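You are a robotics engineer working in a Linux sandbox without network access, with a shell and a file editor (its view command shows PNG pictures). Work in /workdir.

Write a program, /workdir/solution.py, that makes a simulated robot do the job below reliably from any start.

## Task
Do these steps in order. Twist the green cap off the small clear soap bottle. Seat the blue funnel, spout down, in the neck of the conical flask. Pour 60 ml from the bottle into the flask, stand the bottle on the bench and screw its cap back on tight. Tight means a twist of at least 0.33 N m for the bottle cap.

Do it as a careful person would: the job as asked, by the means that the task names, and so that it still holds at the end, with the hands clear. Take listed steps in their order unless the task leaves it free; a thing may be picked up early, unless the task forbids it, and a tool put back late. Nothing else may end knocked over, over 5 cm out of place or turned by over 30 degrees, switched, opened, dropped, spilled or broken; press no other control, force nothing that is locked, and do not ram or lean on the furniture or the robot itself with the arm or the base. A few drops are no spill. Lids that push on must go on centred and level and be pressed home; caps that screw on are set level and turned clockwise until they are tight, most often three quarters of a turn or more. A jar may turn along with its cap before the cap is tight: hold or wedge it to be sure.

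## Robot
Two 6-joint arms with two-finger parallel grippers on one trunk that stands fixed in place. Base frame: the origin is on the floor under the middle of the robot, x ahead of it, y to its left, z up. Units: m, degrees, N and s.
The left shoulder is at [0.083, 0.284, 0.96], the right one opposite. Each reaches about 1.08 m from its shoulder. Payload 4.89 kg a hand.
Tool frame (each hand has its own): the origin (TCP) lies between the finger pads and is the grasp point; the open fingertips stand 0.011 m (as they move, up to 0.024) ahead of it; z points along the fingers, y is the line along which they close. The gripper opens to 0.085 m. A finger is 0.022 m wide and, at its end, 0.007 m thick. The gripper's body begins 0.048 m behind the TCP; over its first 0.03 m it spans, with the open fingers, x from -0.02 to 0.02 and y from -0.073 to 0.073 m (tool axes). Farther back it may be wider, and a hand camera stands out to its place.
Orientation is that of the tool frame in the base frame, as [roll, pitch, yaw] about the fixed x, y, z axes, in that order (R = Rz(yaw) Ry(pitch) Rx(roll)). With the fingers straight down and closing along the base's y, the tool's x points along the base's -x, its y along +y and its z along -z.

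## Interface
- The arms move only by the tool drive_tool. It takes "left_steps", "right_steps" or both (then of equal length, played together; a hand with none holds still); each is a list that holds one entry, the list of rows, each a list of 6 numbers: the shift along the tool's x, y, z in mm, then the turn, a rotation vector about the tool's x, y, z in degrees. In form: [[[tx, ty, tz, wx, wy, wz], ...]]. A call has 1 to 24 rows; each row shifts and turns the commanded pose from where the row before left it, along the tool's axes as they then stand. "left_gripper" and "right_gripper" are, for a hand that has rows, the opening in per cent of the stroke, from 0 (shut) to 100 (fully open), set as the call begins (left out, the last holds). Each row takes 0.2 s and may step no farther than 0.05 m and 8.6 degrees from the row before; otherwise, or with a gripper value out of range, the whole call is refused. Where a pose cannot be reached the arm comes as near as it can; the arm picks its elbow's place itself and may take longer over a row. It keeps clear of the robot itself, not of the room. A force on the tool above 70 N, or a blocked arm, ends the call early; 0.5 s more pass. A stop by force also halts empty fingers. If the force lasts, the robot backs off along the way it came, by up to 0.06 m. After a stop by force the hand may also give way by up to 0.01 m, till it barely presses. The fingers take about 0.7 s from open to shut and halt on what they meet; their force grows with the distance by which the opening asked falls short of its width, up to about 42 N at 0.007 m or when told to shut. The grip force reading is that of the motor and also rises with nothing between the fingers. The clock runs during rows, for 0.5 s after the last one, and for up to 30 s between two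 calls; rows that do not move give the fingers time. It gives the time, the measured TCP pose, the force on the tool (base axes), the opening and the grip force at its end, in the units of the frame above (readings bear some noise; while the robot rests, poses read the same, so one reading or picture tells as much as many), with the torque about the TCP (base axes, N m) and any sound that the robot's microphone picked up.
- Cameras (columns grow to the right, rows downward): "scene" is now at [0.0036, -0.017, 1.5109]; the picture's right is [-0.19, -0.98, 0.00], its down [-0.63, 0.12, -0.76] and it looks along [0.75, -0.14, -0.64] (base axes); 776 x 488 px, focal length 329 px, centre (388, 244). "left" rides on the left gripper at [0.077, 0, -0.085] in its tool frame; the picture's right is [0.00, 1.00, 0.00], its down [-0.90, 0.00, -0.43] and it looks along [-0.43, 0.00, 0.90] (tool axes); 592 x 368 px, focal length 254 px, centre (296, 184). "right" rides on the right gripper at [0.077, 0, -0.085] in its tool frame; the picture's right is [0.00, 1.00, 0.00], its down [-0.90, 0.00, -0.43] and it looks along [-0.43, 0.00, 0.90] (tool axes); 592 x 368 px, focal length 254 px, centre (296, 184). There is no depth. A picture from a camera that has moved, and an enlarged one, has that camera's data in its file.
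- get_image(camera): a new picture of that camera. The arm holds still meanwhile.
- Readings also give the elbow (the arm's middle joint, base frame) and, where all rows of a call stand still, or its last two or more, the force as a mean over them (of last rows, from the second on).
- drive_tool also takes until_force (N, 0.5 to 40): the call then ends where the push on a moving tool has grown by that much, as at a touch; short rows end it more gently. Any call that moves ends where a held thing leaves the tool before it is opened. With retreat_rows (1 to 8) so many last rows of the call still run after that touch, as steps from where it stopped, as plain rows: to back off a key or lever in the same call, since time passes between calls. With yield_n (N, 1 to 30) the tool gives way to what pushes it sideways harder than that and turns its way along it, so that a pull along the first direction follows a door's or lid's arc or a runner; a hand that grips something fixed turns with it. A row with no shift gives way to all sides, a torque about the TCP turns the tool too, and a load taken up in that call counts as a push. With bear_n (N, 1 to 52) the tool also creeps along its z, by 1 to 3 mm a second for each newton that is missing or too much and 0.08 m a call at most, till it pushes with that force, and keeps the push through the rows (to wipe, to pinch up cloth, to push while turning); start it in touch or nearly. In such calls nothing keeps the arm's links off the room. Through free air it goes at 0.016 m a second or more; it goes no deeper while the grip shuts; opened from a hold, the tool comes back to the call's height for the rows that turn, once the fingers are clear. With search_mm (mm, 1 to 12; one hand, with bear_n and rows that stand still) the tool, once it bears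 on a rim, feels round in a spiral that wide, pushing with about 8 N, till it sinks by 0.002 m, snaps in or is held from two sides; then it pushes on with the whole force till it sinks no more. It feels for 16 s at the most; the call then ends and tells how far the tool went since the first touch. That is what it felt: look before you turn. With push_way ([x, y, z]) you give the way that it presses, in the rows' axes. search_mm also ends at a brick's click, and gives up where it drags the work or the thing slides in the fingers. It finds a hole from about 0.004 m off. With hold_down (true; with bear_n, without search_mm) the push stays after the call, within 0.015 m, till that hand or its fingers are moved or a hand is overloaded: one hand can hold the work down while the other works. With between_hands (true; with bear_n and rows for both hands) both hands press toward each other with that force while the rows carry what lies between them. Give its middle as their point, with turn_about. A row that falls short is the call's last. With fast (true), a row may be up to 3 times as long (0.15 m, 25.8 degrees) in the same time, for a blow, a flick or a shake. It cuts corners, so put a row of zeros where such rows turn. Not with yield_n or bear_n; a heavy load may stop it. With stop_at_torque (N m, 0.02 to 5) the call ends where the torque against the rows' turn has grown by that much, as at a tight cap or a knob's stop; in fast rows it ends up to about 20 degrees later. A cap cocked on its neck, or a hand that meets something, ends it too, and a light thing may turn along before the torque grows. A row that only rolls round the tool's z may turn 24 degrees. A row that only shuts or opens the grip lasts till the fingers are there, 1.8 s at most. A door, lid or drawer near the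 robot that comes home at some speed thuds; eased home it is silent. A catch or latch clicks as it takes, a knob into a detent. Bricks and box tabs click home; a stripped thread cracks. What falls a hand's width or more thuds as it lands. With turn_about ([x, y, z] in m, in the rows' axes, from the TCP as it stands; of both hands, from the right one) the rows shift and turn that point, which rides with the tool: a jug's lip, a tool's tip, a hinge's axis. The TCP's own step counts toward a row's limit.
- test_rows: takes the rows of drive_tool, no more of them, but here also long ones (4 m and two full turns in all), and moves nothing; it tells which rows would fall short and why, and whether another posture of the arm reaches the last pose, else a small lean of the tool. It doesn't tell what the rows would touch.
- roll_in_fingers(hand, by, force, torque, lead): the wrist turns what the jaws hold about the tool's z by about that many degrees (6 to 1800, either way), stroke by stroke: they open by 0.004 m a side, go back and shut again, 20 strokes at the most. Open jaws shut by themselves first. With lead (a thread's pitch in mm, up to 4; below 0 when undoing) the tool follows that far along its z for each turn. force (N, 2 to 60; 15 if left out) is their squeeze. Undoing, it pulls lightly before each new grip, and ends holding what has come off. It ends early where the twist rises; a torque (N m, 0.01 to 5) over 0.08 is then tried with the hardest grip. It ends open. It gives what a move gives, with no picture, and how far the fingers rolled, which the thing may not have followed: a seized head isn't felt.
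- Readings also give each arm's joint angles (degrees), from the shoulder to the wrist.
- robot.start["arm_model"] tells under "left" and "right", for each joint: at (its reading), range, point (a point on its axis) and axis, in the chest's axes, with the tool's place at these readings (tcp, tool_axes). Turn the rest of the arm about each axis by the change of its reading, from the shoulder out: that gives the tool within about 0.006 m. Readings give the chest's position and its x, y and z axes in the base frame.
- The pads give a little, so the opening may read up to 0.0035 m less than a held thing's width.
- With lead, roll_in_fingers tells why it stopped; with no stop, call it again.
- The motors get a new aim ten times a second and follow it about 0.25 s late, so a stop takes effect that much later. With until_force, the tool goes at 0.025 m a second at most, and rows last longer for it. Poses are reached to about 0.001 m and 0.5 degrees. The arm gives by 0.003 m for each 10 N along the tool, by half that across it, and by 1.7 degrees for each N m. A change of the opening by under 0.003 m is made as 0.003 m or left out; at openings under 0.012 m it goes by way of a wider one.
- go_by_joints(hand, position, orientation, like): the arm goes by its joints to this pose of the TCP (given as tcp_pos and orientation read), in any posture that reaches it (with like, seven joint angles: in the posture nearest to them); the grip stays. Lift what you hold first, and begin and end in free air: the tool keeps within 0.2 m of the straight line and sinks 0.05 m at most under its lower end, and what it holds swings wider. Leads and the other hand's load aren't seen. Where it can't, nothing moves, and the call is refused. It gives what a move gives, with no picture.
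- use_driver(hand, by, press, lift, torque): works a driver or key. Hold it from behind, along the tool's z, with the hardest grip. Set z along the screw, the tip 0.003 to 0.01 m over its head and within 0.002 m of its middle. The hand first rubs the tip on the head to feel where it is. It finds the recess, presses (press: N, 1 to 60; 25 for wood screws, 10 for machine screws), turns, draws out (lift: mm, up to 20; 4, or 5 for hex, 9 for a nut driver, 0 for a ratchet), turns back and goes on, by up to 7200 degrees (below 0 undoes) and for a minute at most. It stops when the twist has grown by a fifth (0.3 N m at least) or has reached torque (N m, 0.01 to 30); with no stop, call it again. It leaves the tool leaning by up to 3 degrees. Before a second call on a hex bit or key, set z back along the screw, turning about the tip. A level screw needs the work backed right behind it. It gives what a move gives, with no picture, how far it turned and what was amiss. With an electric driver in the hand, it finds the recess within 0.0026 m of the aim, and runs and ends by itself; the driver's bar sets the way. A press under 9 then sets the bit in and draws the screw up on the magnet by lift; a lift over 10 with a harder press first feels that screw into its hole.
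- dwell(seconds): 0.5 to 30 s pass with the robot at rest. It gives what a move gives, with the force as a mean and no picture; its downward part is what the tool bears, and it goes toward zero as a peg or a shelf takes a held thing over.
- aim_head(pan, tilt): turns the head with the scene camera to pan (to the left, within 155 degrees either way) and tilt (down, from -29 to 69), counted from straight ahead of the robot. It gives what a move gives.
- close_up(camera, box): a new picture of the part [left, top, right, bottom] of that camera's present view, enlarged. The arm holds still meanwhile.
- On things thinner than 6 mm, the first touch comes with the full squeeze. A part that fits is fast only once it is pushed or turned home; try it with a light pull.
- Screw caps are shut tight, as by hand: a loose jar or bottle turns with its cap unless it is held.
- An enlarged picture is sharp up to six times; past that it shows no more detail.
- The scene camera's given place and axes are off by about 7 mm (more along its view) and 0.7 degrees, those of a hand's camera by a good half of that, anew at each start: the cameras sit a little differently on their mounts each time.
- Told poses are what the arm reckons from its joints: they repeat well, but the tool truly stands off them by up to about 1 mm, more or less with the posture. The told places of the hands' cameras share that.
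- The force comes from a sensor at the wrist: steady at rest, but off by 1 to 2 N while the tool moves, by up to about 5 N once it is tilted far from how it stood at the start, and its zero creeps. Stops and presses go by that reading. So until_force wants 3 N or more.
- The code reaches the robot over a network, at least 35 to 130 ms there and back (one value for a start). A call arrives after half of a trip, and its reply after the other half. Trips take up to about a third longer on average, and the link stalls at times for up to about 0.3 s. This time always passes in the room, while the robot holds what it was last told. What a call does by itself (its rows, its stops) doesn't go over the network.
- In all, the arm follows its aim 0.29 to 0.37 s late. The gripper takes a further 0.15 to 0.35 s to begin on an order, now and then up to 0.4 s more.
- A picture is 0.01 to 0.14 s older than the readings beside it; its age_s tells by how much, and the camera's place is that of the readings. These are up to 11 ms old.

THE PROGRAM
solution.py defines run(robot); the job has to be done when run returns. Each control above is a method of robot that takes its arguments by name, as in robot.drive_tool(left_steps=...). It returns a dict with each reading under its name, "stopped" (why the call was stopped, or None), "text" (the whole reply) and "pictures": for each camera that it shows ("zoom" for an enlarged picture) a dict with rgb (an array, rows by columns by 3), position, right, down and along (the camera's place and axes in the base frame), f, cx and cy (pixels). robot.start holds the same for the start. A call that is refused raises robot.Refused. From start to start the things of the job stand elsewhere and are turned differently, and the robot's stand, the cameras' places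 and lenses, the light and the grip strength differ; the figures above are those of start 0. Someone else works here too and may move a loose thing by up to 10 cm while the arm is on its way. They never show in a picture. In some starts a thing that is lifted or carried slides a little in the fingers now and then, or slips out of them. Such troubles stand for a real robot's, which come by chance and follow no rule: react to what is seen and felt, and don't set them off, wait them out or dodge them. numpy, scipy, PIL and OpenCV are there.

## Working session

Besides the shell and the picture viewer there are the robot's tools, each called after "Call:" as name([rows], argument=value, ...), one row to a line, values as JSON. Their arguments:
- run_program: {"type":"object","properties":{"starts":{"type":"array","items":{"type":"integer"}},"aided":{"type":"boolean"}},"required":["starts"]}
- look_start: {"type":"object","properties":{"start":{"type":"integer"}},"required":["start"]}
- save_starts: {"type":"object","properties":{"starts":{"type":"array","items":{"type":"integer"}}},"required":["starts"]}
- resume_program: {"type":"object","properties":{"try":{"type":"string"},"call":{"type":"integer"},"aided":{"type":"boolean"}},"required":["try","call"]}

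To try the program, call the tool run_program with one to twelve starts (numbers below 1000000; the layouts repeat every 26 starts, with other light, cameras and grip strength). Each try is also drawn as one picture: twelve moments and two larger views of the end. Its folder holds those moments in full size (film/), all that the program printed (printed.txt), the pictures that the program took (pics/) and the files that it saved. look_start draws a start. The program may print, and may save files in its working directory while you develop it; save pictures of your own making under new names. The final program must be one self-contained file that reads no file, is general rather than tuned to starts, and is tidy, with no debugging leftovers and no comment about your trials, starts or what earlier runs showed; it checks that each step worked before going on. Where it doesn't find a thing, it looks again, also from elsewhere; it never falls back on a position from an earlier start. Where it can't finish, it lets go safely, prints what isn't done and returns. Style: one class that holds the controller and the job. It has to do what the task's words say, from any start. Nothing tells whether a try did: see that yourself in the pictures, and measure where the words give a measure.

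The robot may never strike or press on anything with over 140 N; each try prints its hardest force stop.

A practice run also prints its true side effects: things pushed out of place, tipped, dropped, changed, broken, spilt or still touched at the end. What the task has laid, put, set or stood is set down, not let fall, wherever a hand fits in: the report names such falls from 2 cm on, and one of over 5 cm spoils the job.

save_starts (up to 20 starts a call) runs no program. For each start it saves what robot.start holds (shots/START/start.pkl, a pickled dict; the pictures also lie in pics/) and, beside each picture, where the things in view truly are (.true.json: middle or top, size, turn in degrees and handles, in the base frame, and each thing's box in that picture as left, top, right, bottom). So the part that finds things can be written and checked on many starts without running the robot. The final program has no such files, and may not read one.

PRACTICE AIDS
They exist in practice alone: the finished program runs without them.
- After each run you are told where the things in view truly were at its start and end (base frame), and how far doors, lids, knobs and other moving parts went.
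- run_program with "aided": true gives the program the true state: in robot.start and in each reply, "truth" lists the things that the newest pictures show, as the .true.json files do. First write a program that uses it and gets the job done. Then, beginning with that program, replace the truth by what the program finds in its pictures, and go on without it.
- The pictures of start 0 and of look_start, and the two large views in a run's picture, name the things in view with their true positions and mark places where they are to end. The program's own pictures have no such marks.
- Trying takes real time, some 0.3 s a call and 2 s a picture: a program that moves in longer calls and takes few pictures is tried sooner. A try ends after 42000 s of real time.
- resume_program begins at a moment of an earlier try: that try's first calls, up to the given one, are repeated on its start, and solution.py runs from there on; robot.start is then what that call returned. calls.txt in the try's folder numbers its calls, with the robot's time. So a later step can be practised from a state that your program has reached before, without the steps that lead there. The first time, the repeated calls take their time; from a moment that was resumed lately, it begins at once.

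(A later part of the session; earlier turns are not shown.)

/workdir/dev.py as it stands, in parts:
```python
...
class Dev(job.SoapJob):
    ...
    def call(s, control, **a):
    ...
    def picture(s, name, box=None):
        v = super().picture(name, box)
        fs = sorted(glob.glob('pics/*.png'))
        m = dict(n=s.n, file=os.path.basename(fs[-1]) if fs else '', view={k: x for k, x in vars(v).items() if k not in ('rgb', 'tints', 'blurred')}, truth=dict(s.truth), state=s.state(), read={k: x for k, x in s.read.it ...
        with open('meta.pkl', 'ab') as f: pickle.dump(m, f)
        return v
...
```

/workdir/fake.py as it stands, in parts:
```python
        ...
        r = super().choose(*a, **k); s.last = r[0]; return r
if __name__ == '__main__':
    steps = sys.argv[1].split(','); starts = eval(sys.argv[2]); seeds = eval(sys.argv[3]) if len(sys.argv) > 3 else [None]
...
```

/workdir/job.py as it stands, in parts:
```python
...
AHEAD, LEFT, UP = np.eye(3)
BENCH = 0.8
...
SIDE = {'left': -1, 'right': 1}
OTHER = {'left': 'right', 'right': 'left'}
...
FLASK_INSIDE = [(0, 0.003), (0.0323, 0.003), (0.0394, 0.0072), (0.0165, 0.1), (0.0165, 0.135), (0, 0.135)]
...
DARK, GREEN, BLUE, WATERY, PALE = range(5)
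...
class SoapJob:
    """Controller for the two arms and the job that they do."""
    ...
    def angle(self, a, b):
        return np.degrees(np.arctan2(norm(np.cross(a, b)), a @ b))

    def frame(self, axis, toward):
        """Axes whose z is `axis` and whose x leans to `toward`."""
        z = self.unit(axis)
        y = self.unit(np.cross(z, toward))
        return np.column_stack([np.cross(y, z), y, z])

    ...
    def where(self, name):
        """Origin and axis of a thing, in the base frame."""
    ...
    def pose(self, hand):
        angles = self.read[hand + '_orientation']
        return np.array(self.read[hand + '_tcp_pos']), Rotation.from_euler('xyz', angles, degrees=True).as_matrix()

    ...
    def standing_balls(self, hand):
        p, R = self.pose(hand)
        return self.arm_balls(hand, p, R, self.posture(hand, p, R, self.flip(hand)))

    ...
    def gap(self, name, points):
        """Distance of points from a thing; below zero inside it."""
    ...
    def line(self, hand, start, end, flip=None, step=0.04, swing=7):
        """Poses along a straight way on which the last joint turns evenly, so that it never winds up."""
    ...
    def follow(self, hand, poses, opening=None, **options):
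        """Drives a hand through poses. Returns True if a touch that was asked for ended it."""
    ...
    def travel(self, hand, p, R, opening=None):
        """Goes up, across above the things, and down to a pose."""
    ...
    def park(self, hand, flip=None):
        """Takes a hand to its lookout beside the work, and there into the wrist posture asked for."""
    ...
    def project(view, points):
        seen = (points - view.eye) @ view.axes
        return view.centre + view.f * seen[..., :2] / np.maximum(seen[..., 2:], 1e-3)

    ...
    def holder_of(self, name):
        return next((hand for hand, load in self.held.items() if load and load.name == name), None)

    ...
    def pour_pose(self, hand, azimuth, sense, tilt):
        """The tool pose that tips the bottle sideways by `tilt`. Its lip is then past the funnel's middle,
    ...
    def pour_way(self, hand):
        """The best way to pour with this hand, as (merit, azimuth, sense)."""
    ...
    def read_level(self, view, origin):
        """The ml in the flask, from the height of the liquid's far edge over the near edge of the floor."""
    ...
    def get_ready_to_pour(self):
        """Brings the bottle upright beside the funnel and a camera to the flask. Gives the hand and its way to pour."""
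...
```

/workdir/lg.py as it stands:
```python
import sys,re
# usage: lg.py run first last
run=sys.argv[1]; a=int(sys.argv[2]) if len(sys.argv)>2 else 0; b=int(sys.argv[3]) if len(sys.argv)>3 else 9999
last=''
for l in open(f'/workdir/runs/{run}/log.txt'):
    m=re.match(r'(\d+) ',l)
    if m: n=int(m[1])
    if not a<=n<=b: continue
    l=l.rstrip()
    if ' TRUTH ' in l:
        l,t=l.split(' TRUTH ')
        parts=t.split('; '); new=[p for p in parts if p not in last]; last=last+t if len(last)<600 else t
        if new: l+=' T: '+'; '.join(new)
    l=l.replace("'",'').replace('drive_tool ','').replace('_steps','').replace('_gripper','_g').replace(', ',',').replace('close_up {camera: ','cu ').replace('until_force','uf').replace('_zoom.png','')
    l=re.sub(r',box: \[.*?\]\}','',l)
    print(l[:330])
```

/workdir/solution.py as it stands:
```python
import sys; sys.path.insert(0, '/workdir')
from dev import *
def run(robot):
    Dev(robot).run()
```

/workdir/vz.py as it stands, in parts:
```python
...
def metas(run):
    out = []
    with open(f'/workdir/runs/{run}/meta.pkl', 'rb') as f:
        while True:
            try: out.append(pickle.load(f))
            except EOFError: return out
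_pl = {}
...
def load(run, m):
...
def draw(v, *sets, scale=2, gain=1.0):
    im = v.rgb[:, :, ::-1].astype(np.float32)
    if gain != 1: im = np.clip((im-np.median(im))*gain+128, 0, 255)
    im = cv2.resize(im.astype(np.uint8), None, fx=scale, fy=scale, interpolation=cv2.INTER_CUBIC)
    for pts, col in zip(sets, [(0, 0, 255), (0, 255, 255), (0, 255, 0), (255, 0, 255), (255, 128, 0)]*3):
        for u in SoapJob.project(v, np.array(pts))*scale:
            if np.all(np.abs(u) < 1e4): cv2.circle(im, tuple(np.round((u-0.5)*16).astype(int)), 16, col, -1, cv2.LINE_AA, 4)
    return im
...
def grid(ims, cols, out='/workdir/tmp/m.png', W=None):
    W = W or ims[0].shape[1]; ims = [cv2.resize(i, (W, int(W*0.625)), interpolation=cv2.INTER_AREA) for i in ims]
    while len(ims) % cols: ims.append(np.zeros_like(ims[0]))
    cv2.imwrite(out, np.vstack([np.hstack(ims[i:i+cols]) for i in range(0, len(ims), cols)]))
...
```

```bash
cd /workdir && cat > t.py <<'E'
import pickle, numpy as np, glob, collections
from dev import *
from vz import *
model = pickle.load(open('runs/028_start271/state_survey_26.pkl','rb'))['model']
best = collections.defaultdict(list)
for d in sorted(glob.glob('runs/02[0-9]_start*')):
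    if not os.path.exists(d+'/meta.pkl'): continue
    seen = {}
    for m in metas(d[5:]):
        j = job.SoapJob.__new__(job.SoapJob); j.__dict__.update(m['state']); j.read = m['read']; j.model = model
        if len(j.things) < 3: continue
        for h in SIDE:
            b = j.standing_balls(h)
            for name in j.things:
                if j.holder_of(name) or name in j.astray: continue
                try: g = j.gap(name, b[:, :3]) - b[:, 3]
                except Exception: continue
                for i in range(9, 22):
                    k = i
                    if g[i] < seen.get(k, (1,))[0]: seen[k] = (round(g[i], 4), d[5:], m['n'], name)
            for i in range(9, 22):
                if b[i,0] > j.edge:
                    g = b[i,2]-b[i,3]-BENCH
                    if g < seen.get(('bench',i), (1,))[0]: seen[('bench',i)] = (round(g,4), d[5:], m['n'])
    for k, v in seen.items(): best[k].append(v)
for k in best: print(k, [tuple(map(str,x)) for x in sorted(best[k])[:2]])
E
python t.py 2>&1 | cut -c1-200
for s in 260 261 262 263 264 265 266 267 268 269 270 271; do echo "== $s: $(grep -o -E "^[0-9]+ .*TRUTH.*funnel \[[^]]*\]" runs/028_start$s/log.txt | sed -E 's/^([0-9]+) .*(funnel \[[^]]*\])$/\1 \2/' | awk '{k=$2$3$4$5; if (k!=p) print; p=k}' | head -3 | tr '\n' ' ') | $(grep -o -E "^[0-9]+ .*TRUTH bottle \[[^]]*\]" runs/028_start$s/log.txt | sed -E 's/^([0-9]+) .*(bottle \[[^]]*\])$/\1 \2/' | awk '{k=$2$3$4$5; if (k!=p) print; p=k}' | head -2 | tr '\n' ' ')"; done
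```

```text
9 [('0.0092', '020_start8', '409', 'cap'), ('0.0278', '020_start17', '197', 'bottle')]
10 [('0.018', '020_start8', '409', 'cap'), ('0.0274', '020_start11', '56', 'flask')]
11 [('0.0299', '020_start11', '56', 'flask'), ('0.0377', '020_start8', '409', 'cap')]
12 [('0.0424', '020_start11', '56', 'flask'), ('0.0504', '020_start0', '63', 'funnel')]
13 [('0.0666', '020_start11', '56', 'flask'), ('0.0697', '028_start271', '35', 'flask')]
14 [('0.0871', '020_start11', '27', 'flask'), ('0.0882', '028_start271', '35', 'flask')]
15 [('0.0355', '024_start9', '93', 'bottle'), ('0.0359', '020_start15', '32', 'flask')]
16 [('0.0553', '024_start14', '156', 'bottle'), ('0.0553', '028_start263', '147', 'bottle')]
17 [('0.0739', '020_start11', '56', 'flask'), ('0.0773', '028_start263', '47', 'flask')]
18 [('0.0369', '024_start18', '118', 'bottle'), ('0.0456', '028_start261', '104', 'flask')]
19 [('0.0335', '028_start261', '104', 'flask'), ('0.0459', '020_start11', '27', 'flask')]
20 [('0.0183', '020_start11', '27', 'flask'), ('0.0193', '028_start271', '35', 'flask')]
21 [('0.0126', '024_start11', '77', 'flask'), ('0.0143', '020_start11', '27', 'flask')]
('bench', 9) [('0.0128', '020_start9', '126'), ('0.0129', '020_start8', '389')]
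('bench', 15) [('0.0367', '028_start265', '100'), ('0.0795', '024_start24', '161')]
('bench', 16) [('0.0655', '028_start265', '100'), ('0.0923', '020_start8', '386')]
('bench', 10) [('0.017', '020_start8', '389'), ('0.0172', '020_start15', '152')]
('bench', 21) [('0.0848', '020_start19', '86'), ('0.1231', '020_start8', '389')]
('bench', 11) [('0.02', '020_start8', '389'), ('0.0205', '020_start17', '466')]
('bench', 12) [('0.0225', '020_start8', '475'), ('0.0227', '020_start17', '466')]
('bench', 13) [('0.0251', '024_start17', '213'), ('0.0256', '020_start9', '351')]
('bench', 14) [('0.05', '028_start261', '37'), ('0.0504', '028_start265', '35')]
('bench', 17) [('0.079', '020_start8', '475'), ('0.0793', '020_start17', '466')]
('bench', 18) [('0.1334', '020_start5', '137'), ('0.1336', '024_start24', '161')]
('bench', 19) [('0.1241', '020_start8', '205'), ('0.1269', '020_start17', '466')]
('bench', 20) [('0.1231', '020_start8', '389'), ('0.1269', '020_start17', '466')]
== 260: 4 funnel [0.818, -0.089, 0.862] 104 funnel [0.839, -0.063, 1.082] 117 funnel [0.837, -0.065, 1.084]  | 4 bottle [0.81, 0.132, 0.869] 39 bottle [0.81, 0.133, 1.043] 
== 261: 4 funnel [0.985, -0.054, 0.862] 109 funnel [0.804, -0.063, 1.072] 122 funnel [0.805, -0.062, 1.073]  | 4 bottle [0.972, 0.177, 0.869] 42 bottle [0.973, 0.178, 1.043] 
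== 262: 4 funnel [0.847, -0.23, 0.862] 74 funnel [0.756, -0.062, 1.088] 87 funnel [0.757, -0.062, 1.089]  | 4 bottle [0.828, 0.245, 0.869] 43 bottle [0.828, 0.244, 0.869] 
== 263: 4 funnel [0.772, -0.262, 0.862] 98 funnel [0.785, -0.063, 1.082] 111 funnel [0.785, -0.064, 1.082]  | 4 bottle [0.811, -0.034, 0.869] 41 bottle [0.811, -0.035, 1.043] 
== 264: 4 funnel [0.742, -0.268, 0.862] 73 funnel [0.747, -0.062, 1.071] 77 funnel [0.746, -0.063, 1.071]  | 4 bottle [0.76, 0.123, 0.869] 124 bottle [0.76, 0.122, 1.043] 
== 265: 4 funnel [1.006, -0.265, 0.862] 148 funnel [0.749, -0.063, 1.086] 161 funnel [0.75, -0.062, 1.087]  | 4 bottle [1.061, 0.199, 0.869] 40 bottle [1.051, 0.202, 1.043] 
== 266: 4 funnel [0.701, 0.065, 0.862] 102 funnel [0.746, -0.062, 1.088] 122 funnel [0.86, 0.079, 1.02]  | 4 bottle [0.917, 0.231, 0.869] 38 bottle [0.918, 0.232, 1.043] 
== 267: 4 funnel [0.91, -0.283, 0.862] 81 funnel [0.738, -0.062, 1.071] 82 funnel [0.738, -0.062, 1.07]  | 4 bottle [0.704, 0.261, 0.869] 136 bottle [0.704, 0.261, 1.043] 
== 268: 4 funnel [0.736, -0.238, 0.862] 133 funnel [0.769, -0.062, 1.078] 137 funnel [0.769, -0.063, 1.078]  | 4 bottle [0.849, 0.12, 0.869] 43 bottle [0.85, 0.123, 0.869] 
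== 269: 4 funnel [0.827, 0.07, 0.862] 88 funnel [0.823, 0.088, 0.862] 89 funnel [0.815, 0.12, 0.862]  | 4 bottle [0.785, 0.29, 0.869] 38 bottle [0.785, 0.289, 1.043] 
== 270: 4 funnel [0.821, -0.332, 0.862] 112 funnel [0.789, -0.063, 1.07] 132 funnel [0.857, 0.016, 1.023]  | 4 bottle [0.765, -0.111, 0.869] 45 bottle [0.765, -0.111, 1.043] 
== 271: 4 funnel [0.829, -0.186, 0.862] 110 funnel [0.835, -0.062, 1.089] 123 funnel [0.835, -0.062, 1.088]  | 4 bottle [1.006, 0.126, 0.869] 40 bottle [1.006, 0.126, 1.038] 
```

```bash
cd /workdir && python lg.py 028_start269 80 108 | cut -c1-200
```

```text
80 {right: 2,right_g: 100} t=128.6 p=[0.7335,-0.2401,0.8257] F=[-0.3,0.0,0.0] T=[0.0,-0.07,0.0] w=0.0851/0.0 q=[86.0,123.7,90.1,-11.2]
81 {right: 13} t=132.2 p=[0.549,-0.3604,1.1994] F=[-2.5,1.4,-2.5] T=[0.0,-0.43,-0.34] w=0.0851/0.1 q=[119.2,125.4,50.3,-47.8]
82 {left: 2,left_g: 100} t=133.7 p=[0.7269,-0.0767,0.8622] F=[1.0,0.7,-1.3] T=[-0.18,0.0,-0.12] w=0.0848/0.0 q=[87.7,35.9,-76.8,-1.7]
83 {left: 18} t=138.1 p=[0.5495,0.3589,1.2002] F=[1.2,0.2,-1.5] T=[-0.13,-0.07,-0.06] w=0.0848/0.1 q=[107.9,-22.3,-38.8,-19.5]
83    # STATE uncap_83 at call 83
84 go_by_joints {hand: left} t=142.0 p=[0.5502,0.3597,1.1997] F=[1.2,0.0,-0.5] T=[-0.09,0.12,-0.08] w=0.0848/0.1 q=[118.8,125.3,50.8,-47.8]
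85 cu left -> 102 T: bottle [0.732,-0.081,0.869] y-46.0 t0; funnel [0.827,0.07,0.862] y-36.0 t0; flask [0.991,0.107,0.867] y-107.0 t0; cap [0.733,-0.241,0.809] y154.0 t0
85    # confirm left flask [0.9927 0.1068 0.8   ] 0.95 0.0006
86 cu left -> 103
86    # confirm left funnel [0.8205 0.0756 0.8   ] 0.97 0.0003
87 {right: 15,right_g: 70} t=146.6 p=[0.7766,0.0476,0.983] F=[-2.9,1.2,-1.8] T=[0.0,-0.41,-0.31] w=0.0592/0.1 q=[83.0,166.3,82.1,-8.0]
88 cu left -> 105 T: funnel [0.823,0.088,0.862] y-35.0 t0
88    # confirm left bottle [ 0.7332 -0.0811  0.8   ] 0.86 0.0005
89 cu right -> 106 T: funnel [0.815,0.12,0.862] y-35.0 t0
89    # confirm right flask [0.9915 0.1081 0.8   ] 0.93 0.0008
90 cu right -> 107
90    # confirm right funnel [0.8259 0.0846 0.8   ] 0.06 0.0
91 cu left -> 108
91    # confirm left funnel [0.8216 0.0865 0.8   ] 0.13 -0.0
92 cu scene -> 109
92    # confirm scene funnel [0.8114 0.0842 0.8   ] 0.05 -0.0
93 get_image {camera: right} -> 110_right.png
94 cu right -> 111
94    # confirm right funnel [0.8074 0.127  0.8   ] 0.94 0.0004
95 {right: 4,right_g: 70} t=149.3 p=[0.764,0.0957,0.9883] F=[-2.8,0.9,-1.7] T=[0.02,-0.39,-0.3] w=0.0592/0.1 q=[79.0,164.0,82.5,-7.6]
96 cu left -> 113
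96    # confirm left bottle [ 0.7334 -0.0813  0.8   ] 0.87 0.0003
97 cu right -> 114
97    # confirm right flask [0.992  0.1084 0.8   ] 0.92 0.0013
98 cu right -> 116
98    # confirm right funnel [0.8076 0.1274 0.8   ] 0.91 0.001
99 {right: 2} t=150.9 p=[0.7656,0.0951,0.9561] F=[-3.0,1.6,-1.3] T=[-0.06,-0.39,-0.37] w=0.0592/0.1 q=[80.1,167.5,81.9,-8.1]
100 cu right -> 118
100    # confirm right funnel [0.8078 0.1269 0.8   ] 0.91 0.0006
101 {right: 14,uf: 4} t=154.6 p=[0.8041,0.126,0.9066] F=[-3.2,1.1,-1.1] T=[-0.05,-0.39,-0.35] w=0.0592/0.0 q=[69.8,166.9,82.6,-7.5]
102 cu right -> 120
102    # confirm right funnel [0.8069 0.1268 0.8   ] 0.95 0.0006
103 {right: 2} t=155.9 p=[0.805,0.125,0.9067] F=[-3.0,1.1,-1.8] T=[-0.01,-0.42,-0.34] w=0.0592/0.1 q=[69.8,167.0,82.9,-7.1]
104 {right: 2,right_g: 0} t=157.9 p=[0.8049,0.125,0.9068] F=[-2.7,1.0,-1.4] T=[-0.03,-0.39,-0.32] w=0.0173/51.2 q=[69.8,167.0,82.9,-7.1]
105 {right: 24} t=163.5 p=[0.7901,-0.1068,1.0811] F=[-3.8,0.8,-3.8] T=[0.28,-0.42,-0.57] w=0.0173/51.5 q=[95.9,188.3,45.5,90.4]
106 cu scene -> 125 T: funnel [0.79,-0.063,1.07] y-180.0 t90
107 cu left -> 126
108 cu right -> 127 T: funnel [0.79,-0.063,1.07] y-179.0 t90
108    # refine funnel [-0.0011 -0.0005  0.0008] 0.31 [0.99 0.89 0.98]
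108    # examine funnel [ 0.0006  0.0005 -0.0013] 0.3 0.85
108    #    err [ 1.7 -0.  10.3] tilt 90.3 true 90
```

```bash
cd /workdir && ls runs | sed -E 's/_.*//' | uniq -c | tr '\n' ' '; echo; grep -il -E "spil" runs/*/printed.txt runs/*/calls.txt 2>/dev/null | head; grep -l MENISCUS runs/*/solution.py *.py 2>/dev/null | head; ls runs/0[01]* -d | tr '\n' ' '; for r in runs/01[0-9]_*; do echo "$r $(head -c 150 $r/printed.txt | tr '\n' ' ')"; done | head -40
```

```text
      1 003       1 004       1 005       1 006      12 007       6 008       3 009       1 010       1 011       1 012       1 013       1 014       1 015       1 016       1 017       1 018       4 019      12 020      12 024       6 025       1 026       3 027      12 028 
runs/027_start203/solution.py
runs/027_start226/solution.py
runs/027_start232/solution.py
job.py
runs/003_start0 runs/004_start0 runs/005_start13 runs/006_start13 runs/007_start1 runs/007_start11 runs/007_start15 runs/007_start16 runs/007_start20 runs/007_start21 runs/007_start23 runs/007_start24 runs/007_start5 runs/007_start6 runs/007_start8 runs/007_start9 runs/008_start0 runs/008_start15 runs/008_start20 runs/008_start21 runs/008_start23 runs/008_start8 runs/009_start13 runs/009_start20 runs/009_start4 runs/010_start13 runs/011_start13 runs/012_start13 runs/013_start13 runs/014_start13 runs/015_start13 runs/016_start13 runs/017_start13 runs/018_start20 runs/019_start1 runs/019_start15 runs/019_start2 runs/019_start3 runs/010_start13 FAILED seat_funnel RuntimeError('no room at the flask') 
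runs/011_start13 
runs/012_start13 
runs/013_start13 
runs/014_start13 FAILED RuntimeError('the right arm stopped: stopped in row 4 (right hand): it sank and bears again, or is held from two sides; the commanded pose is n
runs/015_start13 W [2.4  2.15 2.1  2.05 1.9  1.5  2.8  1.6  2.4  1.85] 2.075 0.118 FAILED RuntimeError('the bottle slipped out of the left hand') 
runs/016_start13 
runs/017_start13 FAILED RuntimeError('the bottle slipped out of the left hand') 
runs/018_start20 
runs/019_start1 Trying to screw the cap on: the left hand did not get to the cap. Done; the flask holds 61 ml. 
runs/019_start15 Trying to twist the cap off: the left hand did not get to the cap. Trying to seat the funnel: the spout met the flask. Trying to seat the funnel: the 
runs/019_start2 Done; the flask holds 59 ml. 
runs/019_start3 Done; the flask holds 61 ml. 
```

```bash
cd /workdir && ls runs/028_start267/*.pkl && grep -n "STATE" runs/028_start267/log.txt && cat > solution.py <<'E'
import sys; sys.path.insert(0, '/workdir')
from dev import *
def run(robot):
    j = Dev(robot, glob.glob('/workdir/runs/028_start267/state_pour_*.pkl')[0]); j.read = robot.start
    h = j.holder_of('bottle')
    _, az, sense = j.pour_way(h)
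    shift = np.array([0.12, -0.16, -0.1]) 
    poses = [j.pour_pose(h, az, sense, t) for t in np.arange(0, 131, 4)]
    p, R = poses[0]
    j.travel(h, p + [0.14, -0.2, 0.0], R)
    j.follow(h, j.line(h, j.pose(h), (poses[0][0] + [0.14, -0.2, 0], poses[0][1])) + [(p + [0.14, -0.2, -0.06 * min(1, i / 20)], R) for i, (p, R) in enumerate(poses)][1:])
    j.call('dwell', seconds=8)
    j.picture('scene')
E
sed -n '1,3p' runs/028_start267/calls.txt | cut -c1-200; wc -l runs/028_start267/calls.txt
```

```text
runs/028_start267/meta.pkl
runs/028_start267/state_pour_195.pkl
runs/028_start267/state_recap_257.pkl
runs/028_start267/state_seat_funnel_120.pkl
runs/028_start267/state_seat_funnel_262.pkl
runs/028_start267/state_stand_bottle_215.pkl
runs/028_start267/state_survey_26.pkl
runs/028_start267/state_uncap_68.pkl
39:26    # STATE survey_26 at call 26
102:68    # STATE uncap_68 at call 68
182:120    # STATE seat_funnel_120 at call 120
331:195    # STATE pour_195 at call 195
363:215    # STATE stand_bottle_215 at call 215
426:257    # STATE recap_257 at call 257
436:262    # STATE seat_funnel_262 at call 262
1 1.2 s aim_head
2 2.7 s drive_tool
3 3.8 s dwell
262 runs/028_start267/calls.txt
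```

Call:
resume_program(try="028_start267", call=195, aided=true)

```text
start 267: the program ran to its end; ended at 313 s after 5 calls; force stops 0; side effects: soap bottle tipped; spilled 80 ml or g; soap bottle is still touched; something was spilt; picture: runs/029_start267/film.png
truly, at the start (base frame, m): soap bottle middle [0.704, 0.261, 0.869], turned -19.0 degrees; funnel middle [0.91, -0.283, 0.862], turned -76.0 degrees; conical flask middle [0.743, 0.023, 0.867], turned 115.0 degrees; bottle cap middle [0.704, 0.261, 0.932], turned -19.0 degrees
truly, at the end (base frame, m): soap bottle middle [0.855, -0.21, 1.017], turned -25.0 degrees; funnel middle [0.744, 0.033, 0.936], turned 85.0 degrees; conical flask middle [0.743, 0.023, 0.867], turned 115.0 degrees; specimen board middle [0.93, -0.57, 0.801], turned 86.0 degrees; webbing roll middle [1.22, -0.199, 0.837], turned 51.0 degrees; webbing roll middle [1.223, -0.199, 0.812], turned -24.0 degrees
truly, parts that move: heat press tester power switch turns from -7 (shut) to 7 (open) degrees: -7 at the start, -7 to -7 on the way, -7 at the end; heat press tester heat dial turns from 0 (shut) to 160 (open) degrees: 0 at the start, 0 to 0 on the way, 0 at the end; rub tester specimen clamp turns from 0 (shut) to 100 (open) degrees: -0 at the start, -0 to -0 on the way, -0 at the end
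```

```bash
cd /workdir && cat > solution.py <<'E'
import sys; sys.path.insert(0, '/workdir')
from dev import *
def run(robot):
    j = Dev(robot, glob.glob('/workdir/runs/028_start267/state_seat_funnel_120.pkl')[0]); j.read = robot.start
    h, az, sense = j.get_ready_to_pour()
    j.park(OTHER[h])
    poses = [j.pour_pose(h, az, sense, t) for t in np.arange(0, 131, 4)]
    p, R = poses[0]
    j.travel(h, p + [0.14, -0.2, 0.0], R)
    j.follow(h, j.line(h, j.pose(h), (poses[0][0] + [0.14, -0.2, 0], poses[0][1])) + [(p + [0.14, -0.2, -0.06 * min(1, i / 20)], R) for i, (p, R) in enumerate(poses)][1:])
    j.call('dwell', seconds=8)
    j.picture('scene')
E
```

```text
(no output)
```

Call:
resume_program(try="028_start267", call=120, aided=true)

```text
start 267: the program ran to its end; ended at 237 s after 28 calls; force stops 0; side effects: soap bottle tipped; spilled 142 ml or g; soap bottle is still touched; something was spilt; picture: runs/030_start267/film.png
truly, at the start (base frame, m): soap bottle middle [0.704, 0.261, 0.869], turned -19.0 degrees; funnel middle [0.91, -0.283, 0.862], turned -76.0 degrees; conical flask middle [0.743, 0.023, 0.867], turned 115.0 degrees; bottle cap middle [0.704, 0.261, 0.932], turned -19.0 degrees
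truly, at the end (base frame, m): soap bottle middle [0.854, -0.21, 1.017], turned -26.0 degrees; funnel middle [0.744, 0.033, 0.936], turned 85.0 degrees; conical flask middle [0.743, 0.023, 0.867], turned 115.0 degrees; specimen board middle [0.93, -0.57, 0.801], turned 86.0 degrees; webbing roll middle [1.22, -0.199, 0.837], turned 51.0 degrees; webbing roll middle [1.223, -0.199, 0.812], turned -24.0 degrees
truly, parts that move: heat press tester power switch turns from -7 (shut) to 7 (open) degrees: -7 at the start, -7 to -7 on the way, -7 at the end; heat press tester heat dial turns from 0 (shut) to 160 (open) degrees: 0 at the start, 0 to 0 on the way, 0 at the end; rub tester specimen clamp turns from 0 (shut) to 100 (open) degrees: -0 at the start, -0 to -0 on the way, -0 at the end; heat press tester start button slides from 0 (shut) to 4 (open) mm: -0 at the start, -0 to -0 on the way, -0 at the end
```

```bash
cd /workdir && grep -h "STATE" runs/028_start260/log.txt runs/028_start271/log.txt | grep -E "seat_funnel|pour" | awk '{print $4}' | tr '\n' ' ' && cat > solution.py <<'E'
import sys; sys.path.insert(0, '/workdir')
from dev import *
def run(robot):
    best = None
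    for s in (260, 271):
        for line in open(f'/workdir/runs/028_start{s}/calls.txt'):
            n, t = line.split()[:2]
            for f in glob.glob(f'/workdir/runs/028_start{s}/state_[ps][oe]*_{n}.pkl'):
                d = abs(float(t) - robot.start['clock'])
                if best is None or d < best[0]: best = (d, f)
    print(best)
    j = Dev(robot, best[1]); j.read = robot.start
    h = j.holder_of('bottle')
    if h: _, az, sense = j.pour_way(h)
    else:
        h, az, sense = j.get_ready_to_pour(); j.park(OTHER[h])
    poses = [j.pour_pose(h, az, sense, t) for t in np.arange(0, 131, 4)]
    d = np.r_[np.array([0.85, -0.05]) - j.where('flask')[0][:2], 0]
    p, R = poses[0]
    j.travel(h, p + d, R)
    j.follow(h, [(p + d - 0.06 * min(1, i / 20) * UP, R) for i, (p, R) in enumerate(poses)][1:])
    j.call('dwell', seconds=8)
E
```

```text
seat_funnel_140 pour_219 seat_funnel_276 seat_funnel_148 pour_220 seat_funnel_280 
```

Call:
resume_program(try="028_start260", call=140, aided=true)

```text
start 260: the program ran to its end; ended at 267 s after 24 calls; force stops 0; side effects: soap bottle tipped; spilled 134 ml or g; soap bottle is still touched; something was spilt; picture: runs/031_start260/film.png
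truly, at the start (base frame, m): soap bottle middle [0.81, 0.132, 0.869], turned -144.0 degrees; funnel middle [0.818, -0.089, 0.862], turned 64.0 degrees; conical flask middle [1.003, 0.271, 0.867], turned 77.0 degrees
truly, at the end (base frame, m): soap bottle middle [0.833, -0.088, 1.014], turned 128.0 degrees; funnel middle [1.012, 0.267, 0.937], turned -23.0 degrees; conical flask middle [1.003, 0.271, 0.867], turned 77.0 degrees; bottle cap middle [0.769, -0.26, 0.809], turned 28.0 degrees
truly, parts that move: heat press tester power switch turns from -7 (shut) to 7 (open) degrees: -7 at the start, -7 to -7 on the way, -7 at the end; heat press tester heat dial turns from 0 (shut) to 160 (open) degrees: 0 at the start, 0 to 0 on the way, 0 at the end; heat press tester hot plate lid turns from 0 (shut) to 100 (open) degrees: -0 at the start, -0 to -0 on the way, -0 at the end
(0.0, '/workdir/runs/028_start260/state_seat_funnel_140.pkl')
```

Call:
resume_program(try="028_start260", call=219, aided=true)

```text
start 260: the program ran to its end; ended at 348 s after 4 calls; force stops 0; side effects: soap bottle tipped; spilled 78 ml or g; soap bottle is still touched; something was spilt; picture: runs/032_start260/film.png
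truly, at the start (base frame, m): soap bottle middle [0.81, 0.132, 0.869], turned -144.0 degrees; funnel middle [0.818, -0.089, 0.862], turned 64.0 degrees; conical flask middle [1.003, 0.271, 0.867], turned 77.0 degrees
truly, at the end (base frame, m): soap bottle middle [0.837, -0.086, 1.011], turned 128.0 degrees; funnel middle [1.012, 0.267, 0.937], turned -23.0 degrees; conical flask middle [1.003, 0.271, 0.867], turned 77.0 degrees; bottle cap middle [0.769, -0.26, 0.809], turned 28.0 degrees
truly, parts that move: heat press tester start button slides from 0 (shut) to 4 (open) mm: -0 at the start, -0 to -0 on the way, -0 at the end; heat press tester power switch turns from -7 (shut) to 7 (open) degrees: -7 at the start, -7 to -7 on the way, -7 at the end; heat press tester heat dial turns from 0 (shut) to 160 (open) degrees: 0 at the start, 0 to 0 on the way, 0 at the end
(0.0, '/workdir/runs/028_start260/state_pour_219.pkl')
```

Call:
resume_program(try="028_start271", call=148, aided=true)

```text
start 271: the program ran to its end; ended at 275 s after 29 calls; force stops 0; side effects: soap bottle tipped; spilled 154 ml or g; soap bottle is still touched; something was spilt; picture: runs/033_start271/film.png
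truly, at the start (base frame, m): soap bottle middle [1.006, 0.126, 0.869], turned -55.0 degrees; funnel middle [0.829, -0.186, 0.862], turned 162.0 degrees; conical flask middle [0.835, 0.217, 0.867], turned 84.0 degrees
truly, at the end (base frame, m): soap bottle middle [0.829, -0.088, 1.018], turned 45.0 degrees; funnel middle [0.85, 0.211, 0.936], turned -131.0 degrees; conical flask middle [0.856, 0.218, 0.867], turned 86.0 degrees; bottle cap middle [0.799, -0.34, 0.809], turned 78.0 degrees
truly, parts that move: heat press tester power switch turns from -7 (shut) to 7 (open) degrees: -7 at the start, -7 to -7 on the way, -7 at the end; heat press tester heat dial turns from 0 (shut) to 160 (open) degrees: 0 at the start, 0 to 0 on the way, 0 at the end
(0.0, '/workdir/runs/028_start271/state_seat_funnel_148.pkl')
```

Call:
resume_program(try="028_start271", call=220, aided=true)

```text
start 271: the program ran to its end; ended at 338 s after 4 calls; force stops 0; side effects: soap bottle tipped; spilled 99 ml or g; soap bottle is still touched; something was spilt; picture: runs/034_start271/film.png
truly, at the start (base frame, m): soap bottle middle [1.006, 0.126, 0.869], turned -55.0 degrees; funnel middle [0.829, -0.186, 0.862], turned 162.0 degrees; conical flask middle [0.835, 0.217, 0.867], turned 84.0 degrees
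truly, at the end (base frame, m): soap bottle middle [0.833, -0.087, 1.016], turned 41.0 degrees; funnel middle [0.85, 0.211, 0.936], turned -131.0 degrees; conical flask middle [0.856, 0.218, 0.867], turned 86.0 degrees; bottle cap middle [0.799, -0.34, 0.809], turned 78.0 degrees
truly, parts that move: heat press tester power switch turns from -7 (shut) to 7 (open) degrees: -7 at the start, -7 to -7 on the way, -7 at the end; heat press tester start button slides from 0 (shut) to 4 (open) mm: -0 at the start, -0 to -0 on the way, -0 at the end
(0.0, '/workdir/runs/028_start271/state_pour_220.pkl')
```

```bash
cd /workdir && cat > t.py <<'E'
from vz import *
import vz
ims = []
for s in (267, 260, 271):
    run = f'028_start{s}'
    ms = [m for m in metas(run) if 'gauge' in m['caller']]
    for m in (ms[0], ms[-1]):
        vz._pl[run] = {c: np.zeros(5) for c in ('scene','left','right')}
        j, v, m = load(run, m)
        o = j.where('flask')[0]; t = np.array(m['truth']['conical flask']['centre'])
        d = v.eye - o
        print(s, m['file'], v.name, 'dist', norm(d).round(3), 'elev', round(90-j.angle(d, UP), 1), 'pos err along/across', (j.frame(UP, d).T @ (o - t))[:2]*1000)
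        ims.append(draw(v, scale=1.3, gain=2.5))
grid(ims, 2, W=760)
E
python t.py
```

```text
267 169_zoom.png right dist 0.341 elev 21.4 pos err along/across [ 0.0897 -0.6531]
267 222_zoom.png right dist 0.34 elev 21.5 pos err along/across [ 0.0896 -0.6531]
260 187_zoom.png right dist 0.46 elev 25.3 pos err along/across [-0.3925  1.4274]
260 247_zoom.png right dist 0.46 elev 25.3 pos err along/across [-0.3929  1.4273]
271 198_zoom.png right dist 0.454 elev 25.0 pos err along/across [0.8647 1.1679]
271 247_zoom.png right dist 0.454 elev 25.0 pos err along/across [0.8651 1.1676]
```

View /workdir/tmp/m.png

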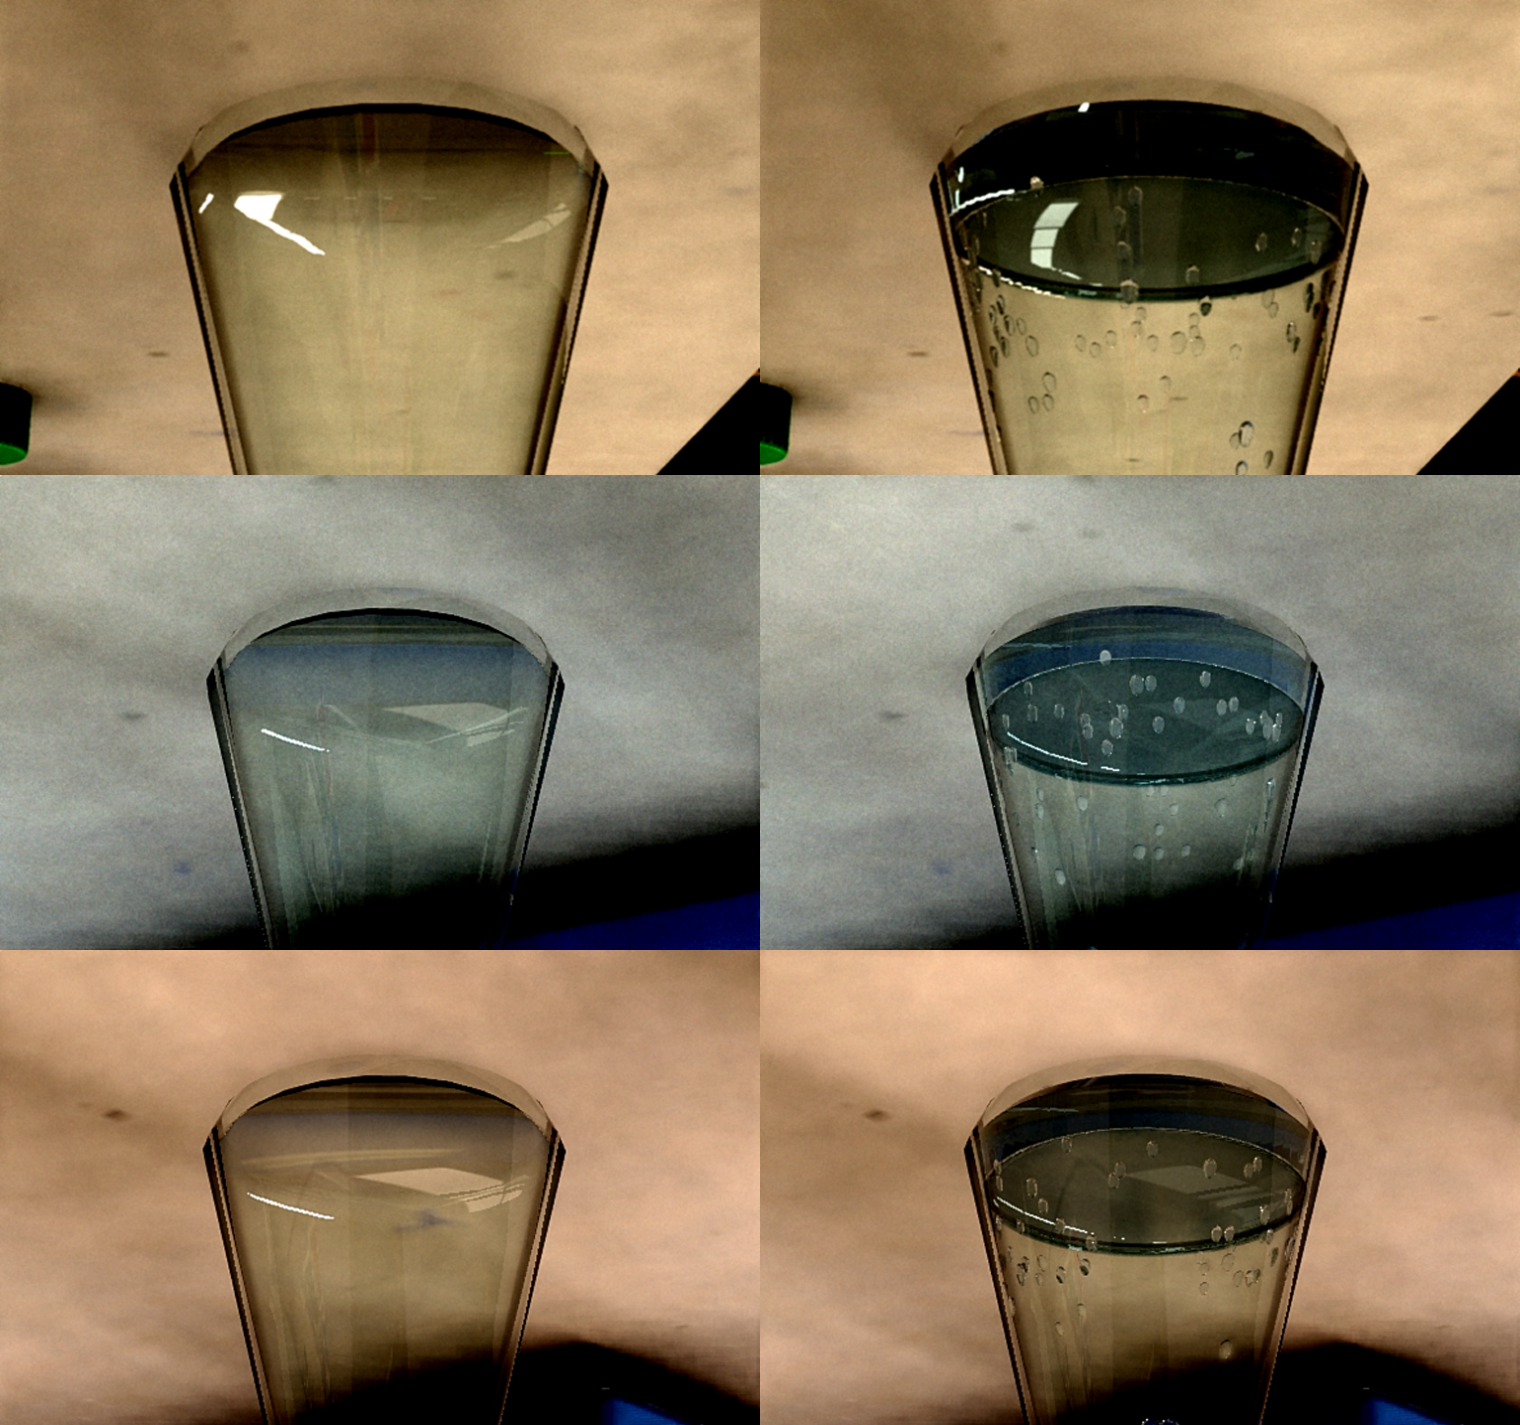

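```bash
cd /workdir && cat > t.py <<'E'
from vz import *
import vz
from PIL import Image, ImageDraw
radii, heights = np.array(FLASK_INSIDE[1:-1]).T
def profile(j, v, o, side, rad, hs, half=35):
    near, across, _ = j.frame(UP, v.eye - o).T
    around = np.radians(np.linspace(-half, half, 41))[:, None]
    arcs = o + rad[:, None, None] * (side*np.cos(around)*near + np.sin(around)*across) + hs[:, None, None]*UP
    px = j.project(v, arcs) - 0.5
    g = np.log(v.rgb.astype(np.float32)+12).mean(2)
    return map_coordinates(g, px.T[::-1], order=1, mode='nearest').T
if __name__ == '__main__':
  rows = []
  for s, true in ((267, 62), (260, 56), (271, 55)):
    run = f'028_start{s}'
    ms = [m for m in metas(run) if 'gauge' in m['caller']]
    vz._pl[run] = {c: np.zeros(5) for c in ('scene','left','right')}
    j, v, m = load(run, ms[-1]); j.note = lambda *w: print('  ', *w, end=';')
    o = j.where('flask')[0]
    print(s, true, round(j.read_level(v, o), 1))
    hs = np.arange(0.03, 0.008, -0.00005); fl = np.arange(0.010, -0.002, -0.00005)
    row = []
    for side, rad, h in ((1, np.interp(hs, heights, radii), hs), (-1, np.interp(hs, heights, radii), hs), (1, np.full(len(fl), radii[0]), fl)):
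        P = profile(j, v, o, side, rad, h, 60)
        im = np.clip((P-np.median(P))*260+128, 0, 255).astype(np.uint8)
        im = cv2.cvtColor(cv2.resize(im, (300, len(h)), interpolation=cv2.INTER_LINEAR), cv2.COLOR_GRAY2BGR)
        for k, z in enumerate(h):
            if abs(z*1000-round(z*1000)) < 0.01:
                cv2.line(im, (0, k), (10, k), (0, 0, 255)); cv2.line(im, (146, k), (154, k), (0, 0, 255)); cv2.putText(im, str(round(z*1000)), (12, k+4), 0, 0.35, (0, 0, 255))
        row.append(np.vstack([im, np.zeros((445-len(h), 300, 3), np.uint8)]))
    rows.append(np.hstack(row))
  cv2.imwrite('tmp/m.png', np.vstack(rows))
E
python t.py
```

```text
   floor 0.0007 3.0;   level 0.018599999999999974 3.55;267 62 60.2
   floor 0.002 2.74;   level 0.018399999999999972 3.59;260 56 59.3
   floor 0.0011 3.66;   level 0.018299999999999973 3.45;271 55 58.9
```

View /workdir/tmp/m.png

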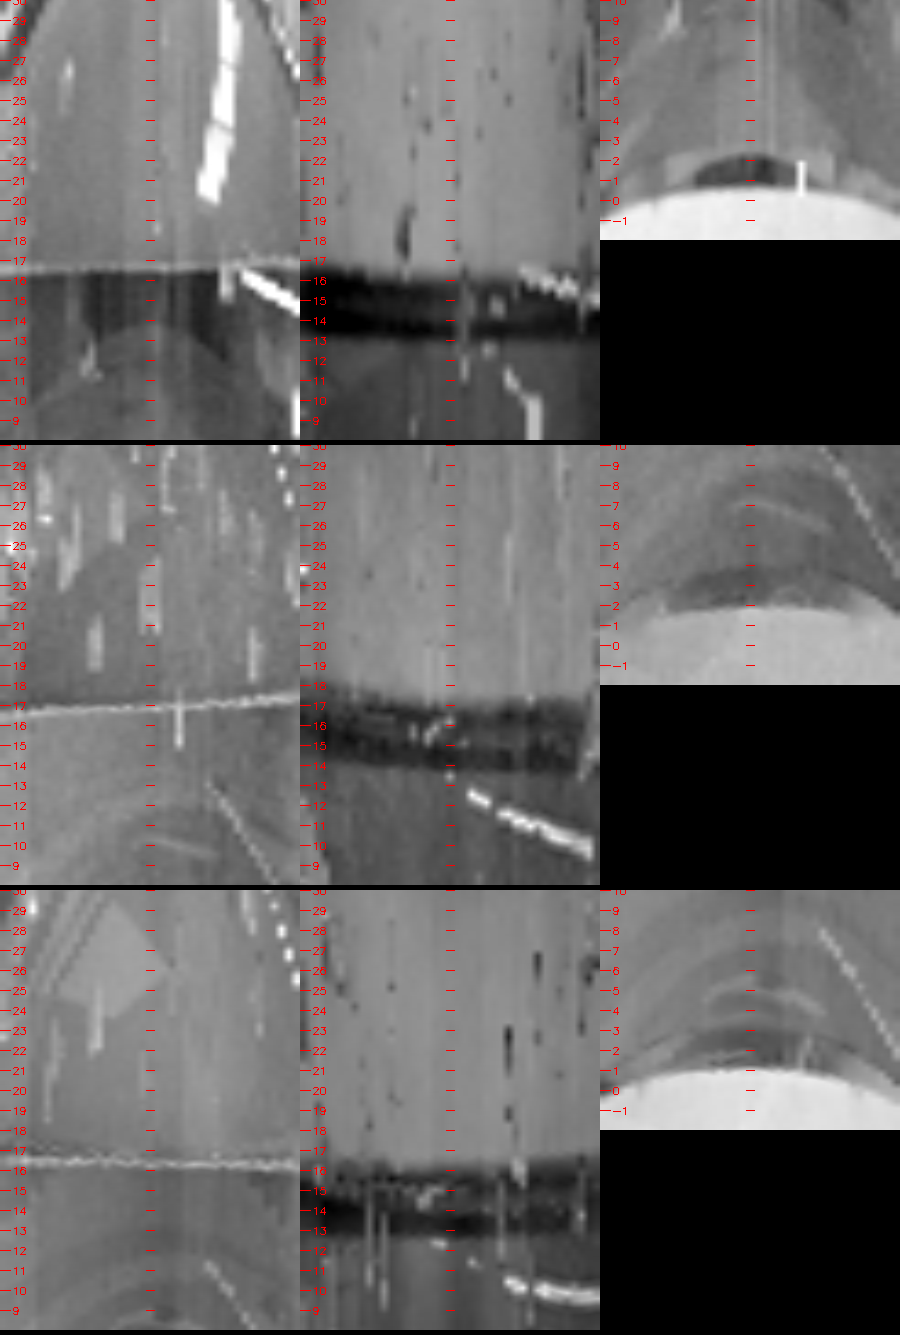

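```bash
cd /workdir && cat > g.py <<'E'
from vz import *
import vz
radii, heights = np.array(FLASK_INSIDE[1:-1]).T
def gauges(pattern='runs/02[48]_start*'):
    for d in sorted(glob.glob(pattern)):
        run = d[5:]
        if not os.path.exists(d+'/meta.pkl'): continue
        ms = [m for m in metas(run) if 'gauge' in m['caller']]
        if not ms: continue
        vz._pl[run] = {c: np.zeros(5) for c in ('scene','left','right')}
        yield run, ms
def strip(j, v, o, side, rad, hs, half, tint):
    near, across, _ = j.frame(UP, v.eye - o).T
    around = np.radians(np.linspace(-half, half, 41))[:, None]
    arcs = o + rad[:, None, None] * (side*np.cos(around)*near + np.sin(around)*across) + hs[:, None, None]*UP
    return map_coordinates(tint, (j.project(v, arcs) - 0.5).T[::-1], order=1, mode='nearest').T
E
cat > t.py <<'E'
from g import *
from scipy.ndimage import gaussian_filter1d as gf
for run, ms in gauges():
    out = []
    for m in (ms[0], ms[-1]):
        j, v, m = load(run, m); o = j.where('flask')[0]
        near, across, _ = j.frame(UP, v.eye - o).T
        fl = np.arange(-0.002, 0.009, 0.00005); best = (0,)
        for r in np.arange(0.031, 0.0405, 0.0004):
            for dy in np.arange(-0.003, 0.0031, 0.0005):
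                P = strip(j, v, o + dy*across, 1, np.full(len(fl), r), fl, np.degrees(np.arcsin(0.029/r)), v.tints[DARK])
                d = gf(P.mean(1), 3, order=1)
                if d.max() > best[0]: best = (d.max(), r, fl[d.argmax()], dy)
        out.append(np.array(best[1:])*1000)
    print(run, round(90-j.angle(v.eye-o, UP), 1), *[x.round(1) for x in out])
E
python t.py
```

```text
024_start10 22.1 [36.2  3.1 -0.5] [36.2  2.4 -0.5]
024_start11 25.0 [36.2  4.5  0. ] [35.8  3.7  0. ]
024_start14 21.9 [35.4  4.9  0.5] [35.8  4.6  0.5]
024_start16 22.5 [35.8  4.   0.5] [35.8  3.4  0.5]
024_start17 21.2 [35.8  5.4  1.5] [35.8  4.7  1. ]
024_start21 22.4 [35.4  4.8 -0.5] [35.8  4.4 -1. ]
024_start22 22.3 [35.8  5.2  0.5] [35.8  4.5  0.5]
024_start23 21.9 [36.2  4.3 -0.5] [36.6  3.9  0. ]
024_start24 22.2 [35.8  3.7  0. ] [36.2  3.3  0. ]
024_start8 24.8 [35.8  6.4  1. ] [35.4  5.5  1. ]
024_start9 24.7 [35.8  3.   1.5] [35.4  2.1  1. ]
028_start260 25.3 [36.2  4.5 -0.5] [34.2  2.9 -0.5]
028_start261 21.2 [35.   6.3 -0.5] [36.2  6.4 -1. ]
028_start262 22.2 [35.8  4.   0. ] [36.2  3.6  0. ]
028_start263 21.9 [35.8  4.   0. ] [36.6  3.8  0.5]
028_start264 22.5 [35.8  4.1  0.5] [34.2  2.7  0. ]
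028_start265 21.9 [35.4  4.5  1. ] [34.6  3.5  1. ]
028_start266 21.6 [35.8  3.2  0.5] [35.8  2.7  0.5]
028_start267 21.5 [35.8  2.6  0. ] [36.2  2.3  0. ]
028_start268 24.9 [35.8  5.8  0.5] [35.4  4.8  0.5]
028_start269 24.4 [35.8  5.8 -0.5] [33.8  4.1 -0.5]
028_start270 25.5 [35.8  5.3  2. ] [34.6  4.   1.5]
028_start271 25.0 [35.8  3.4  0. ] [35.8  2.8  0. ]
```

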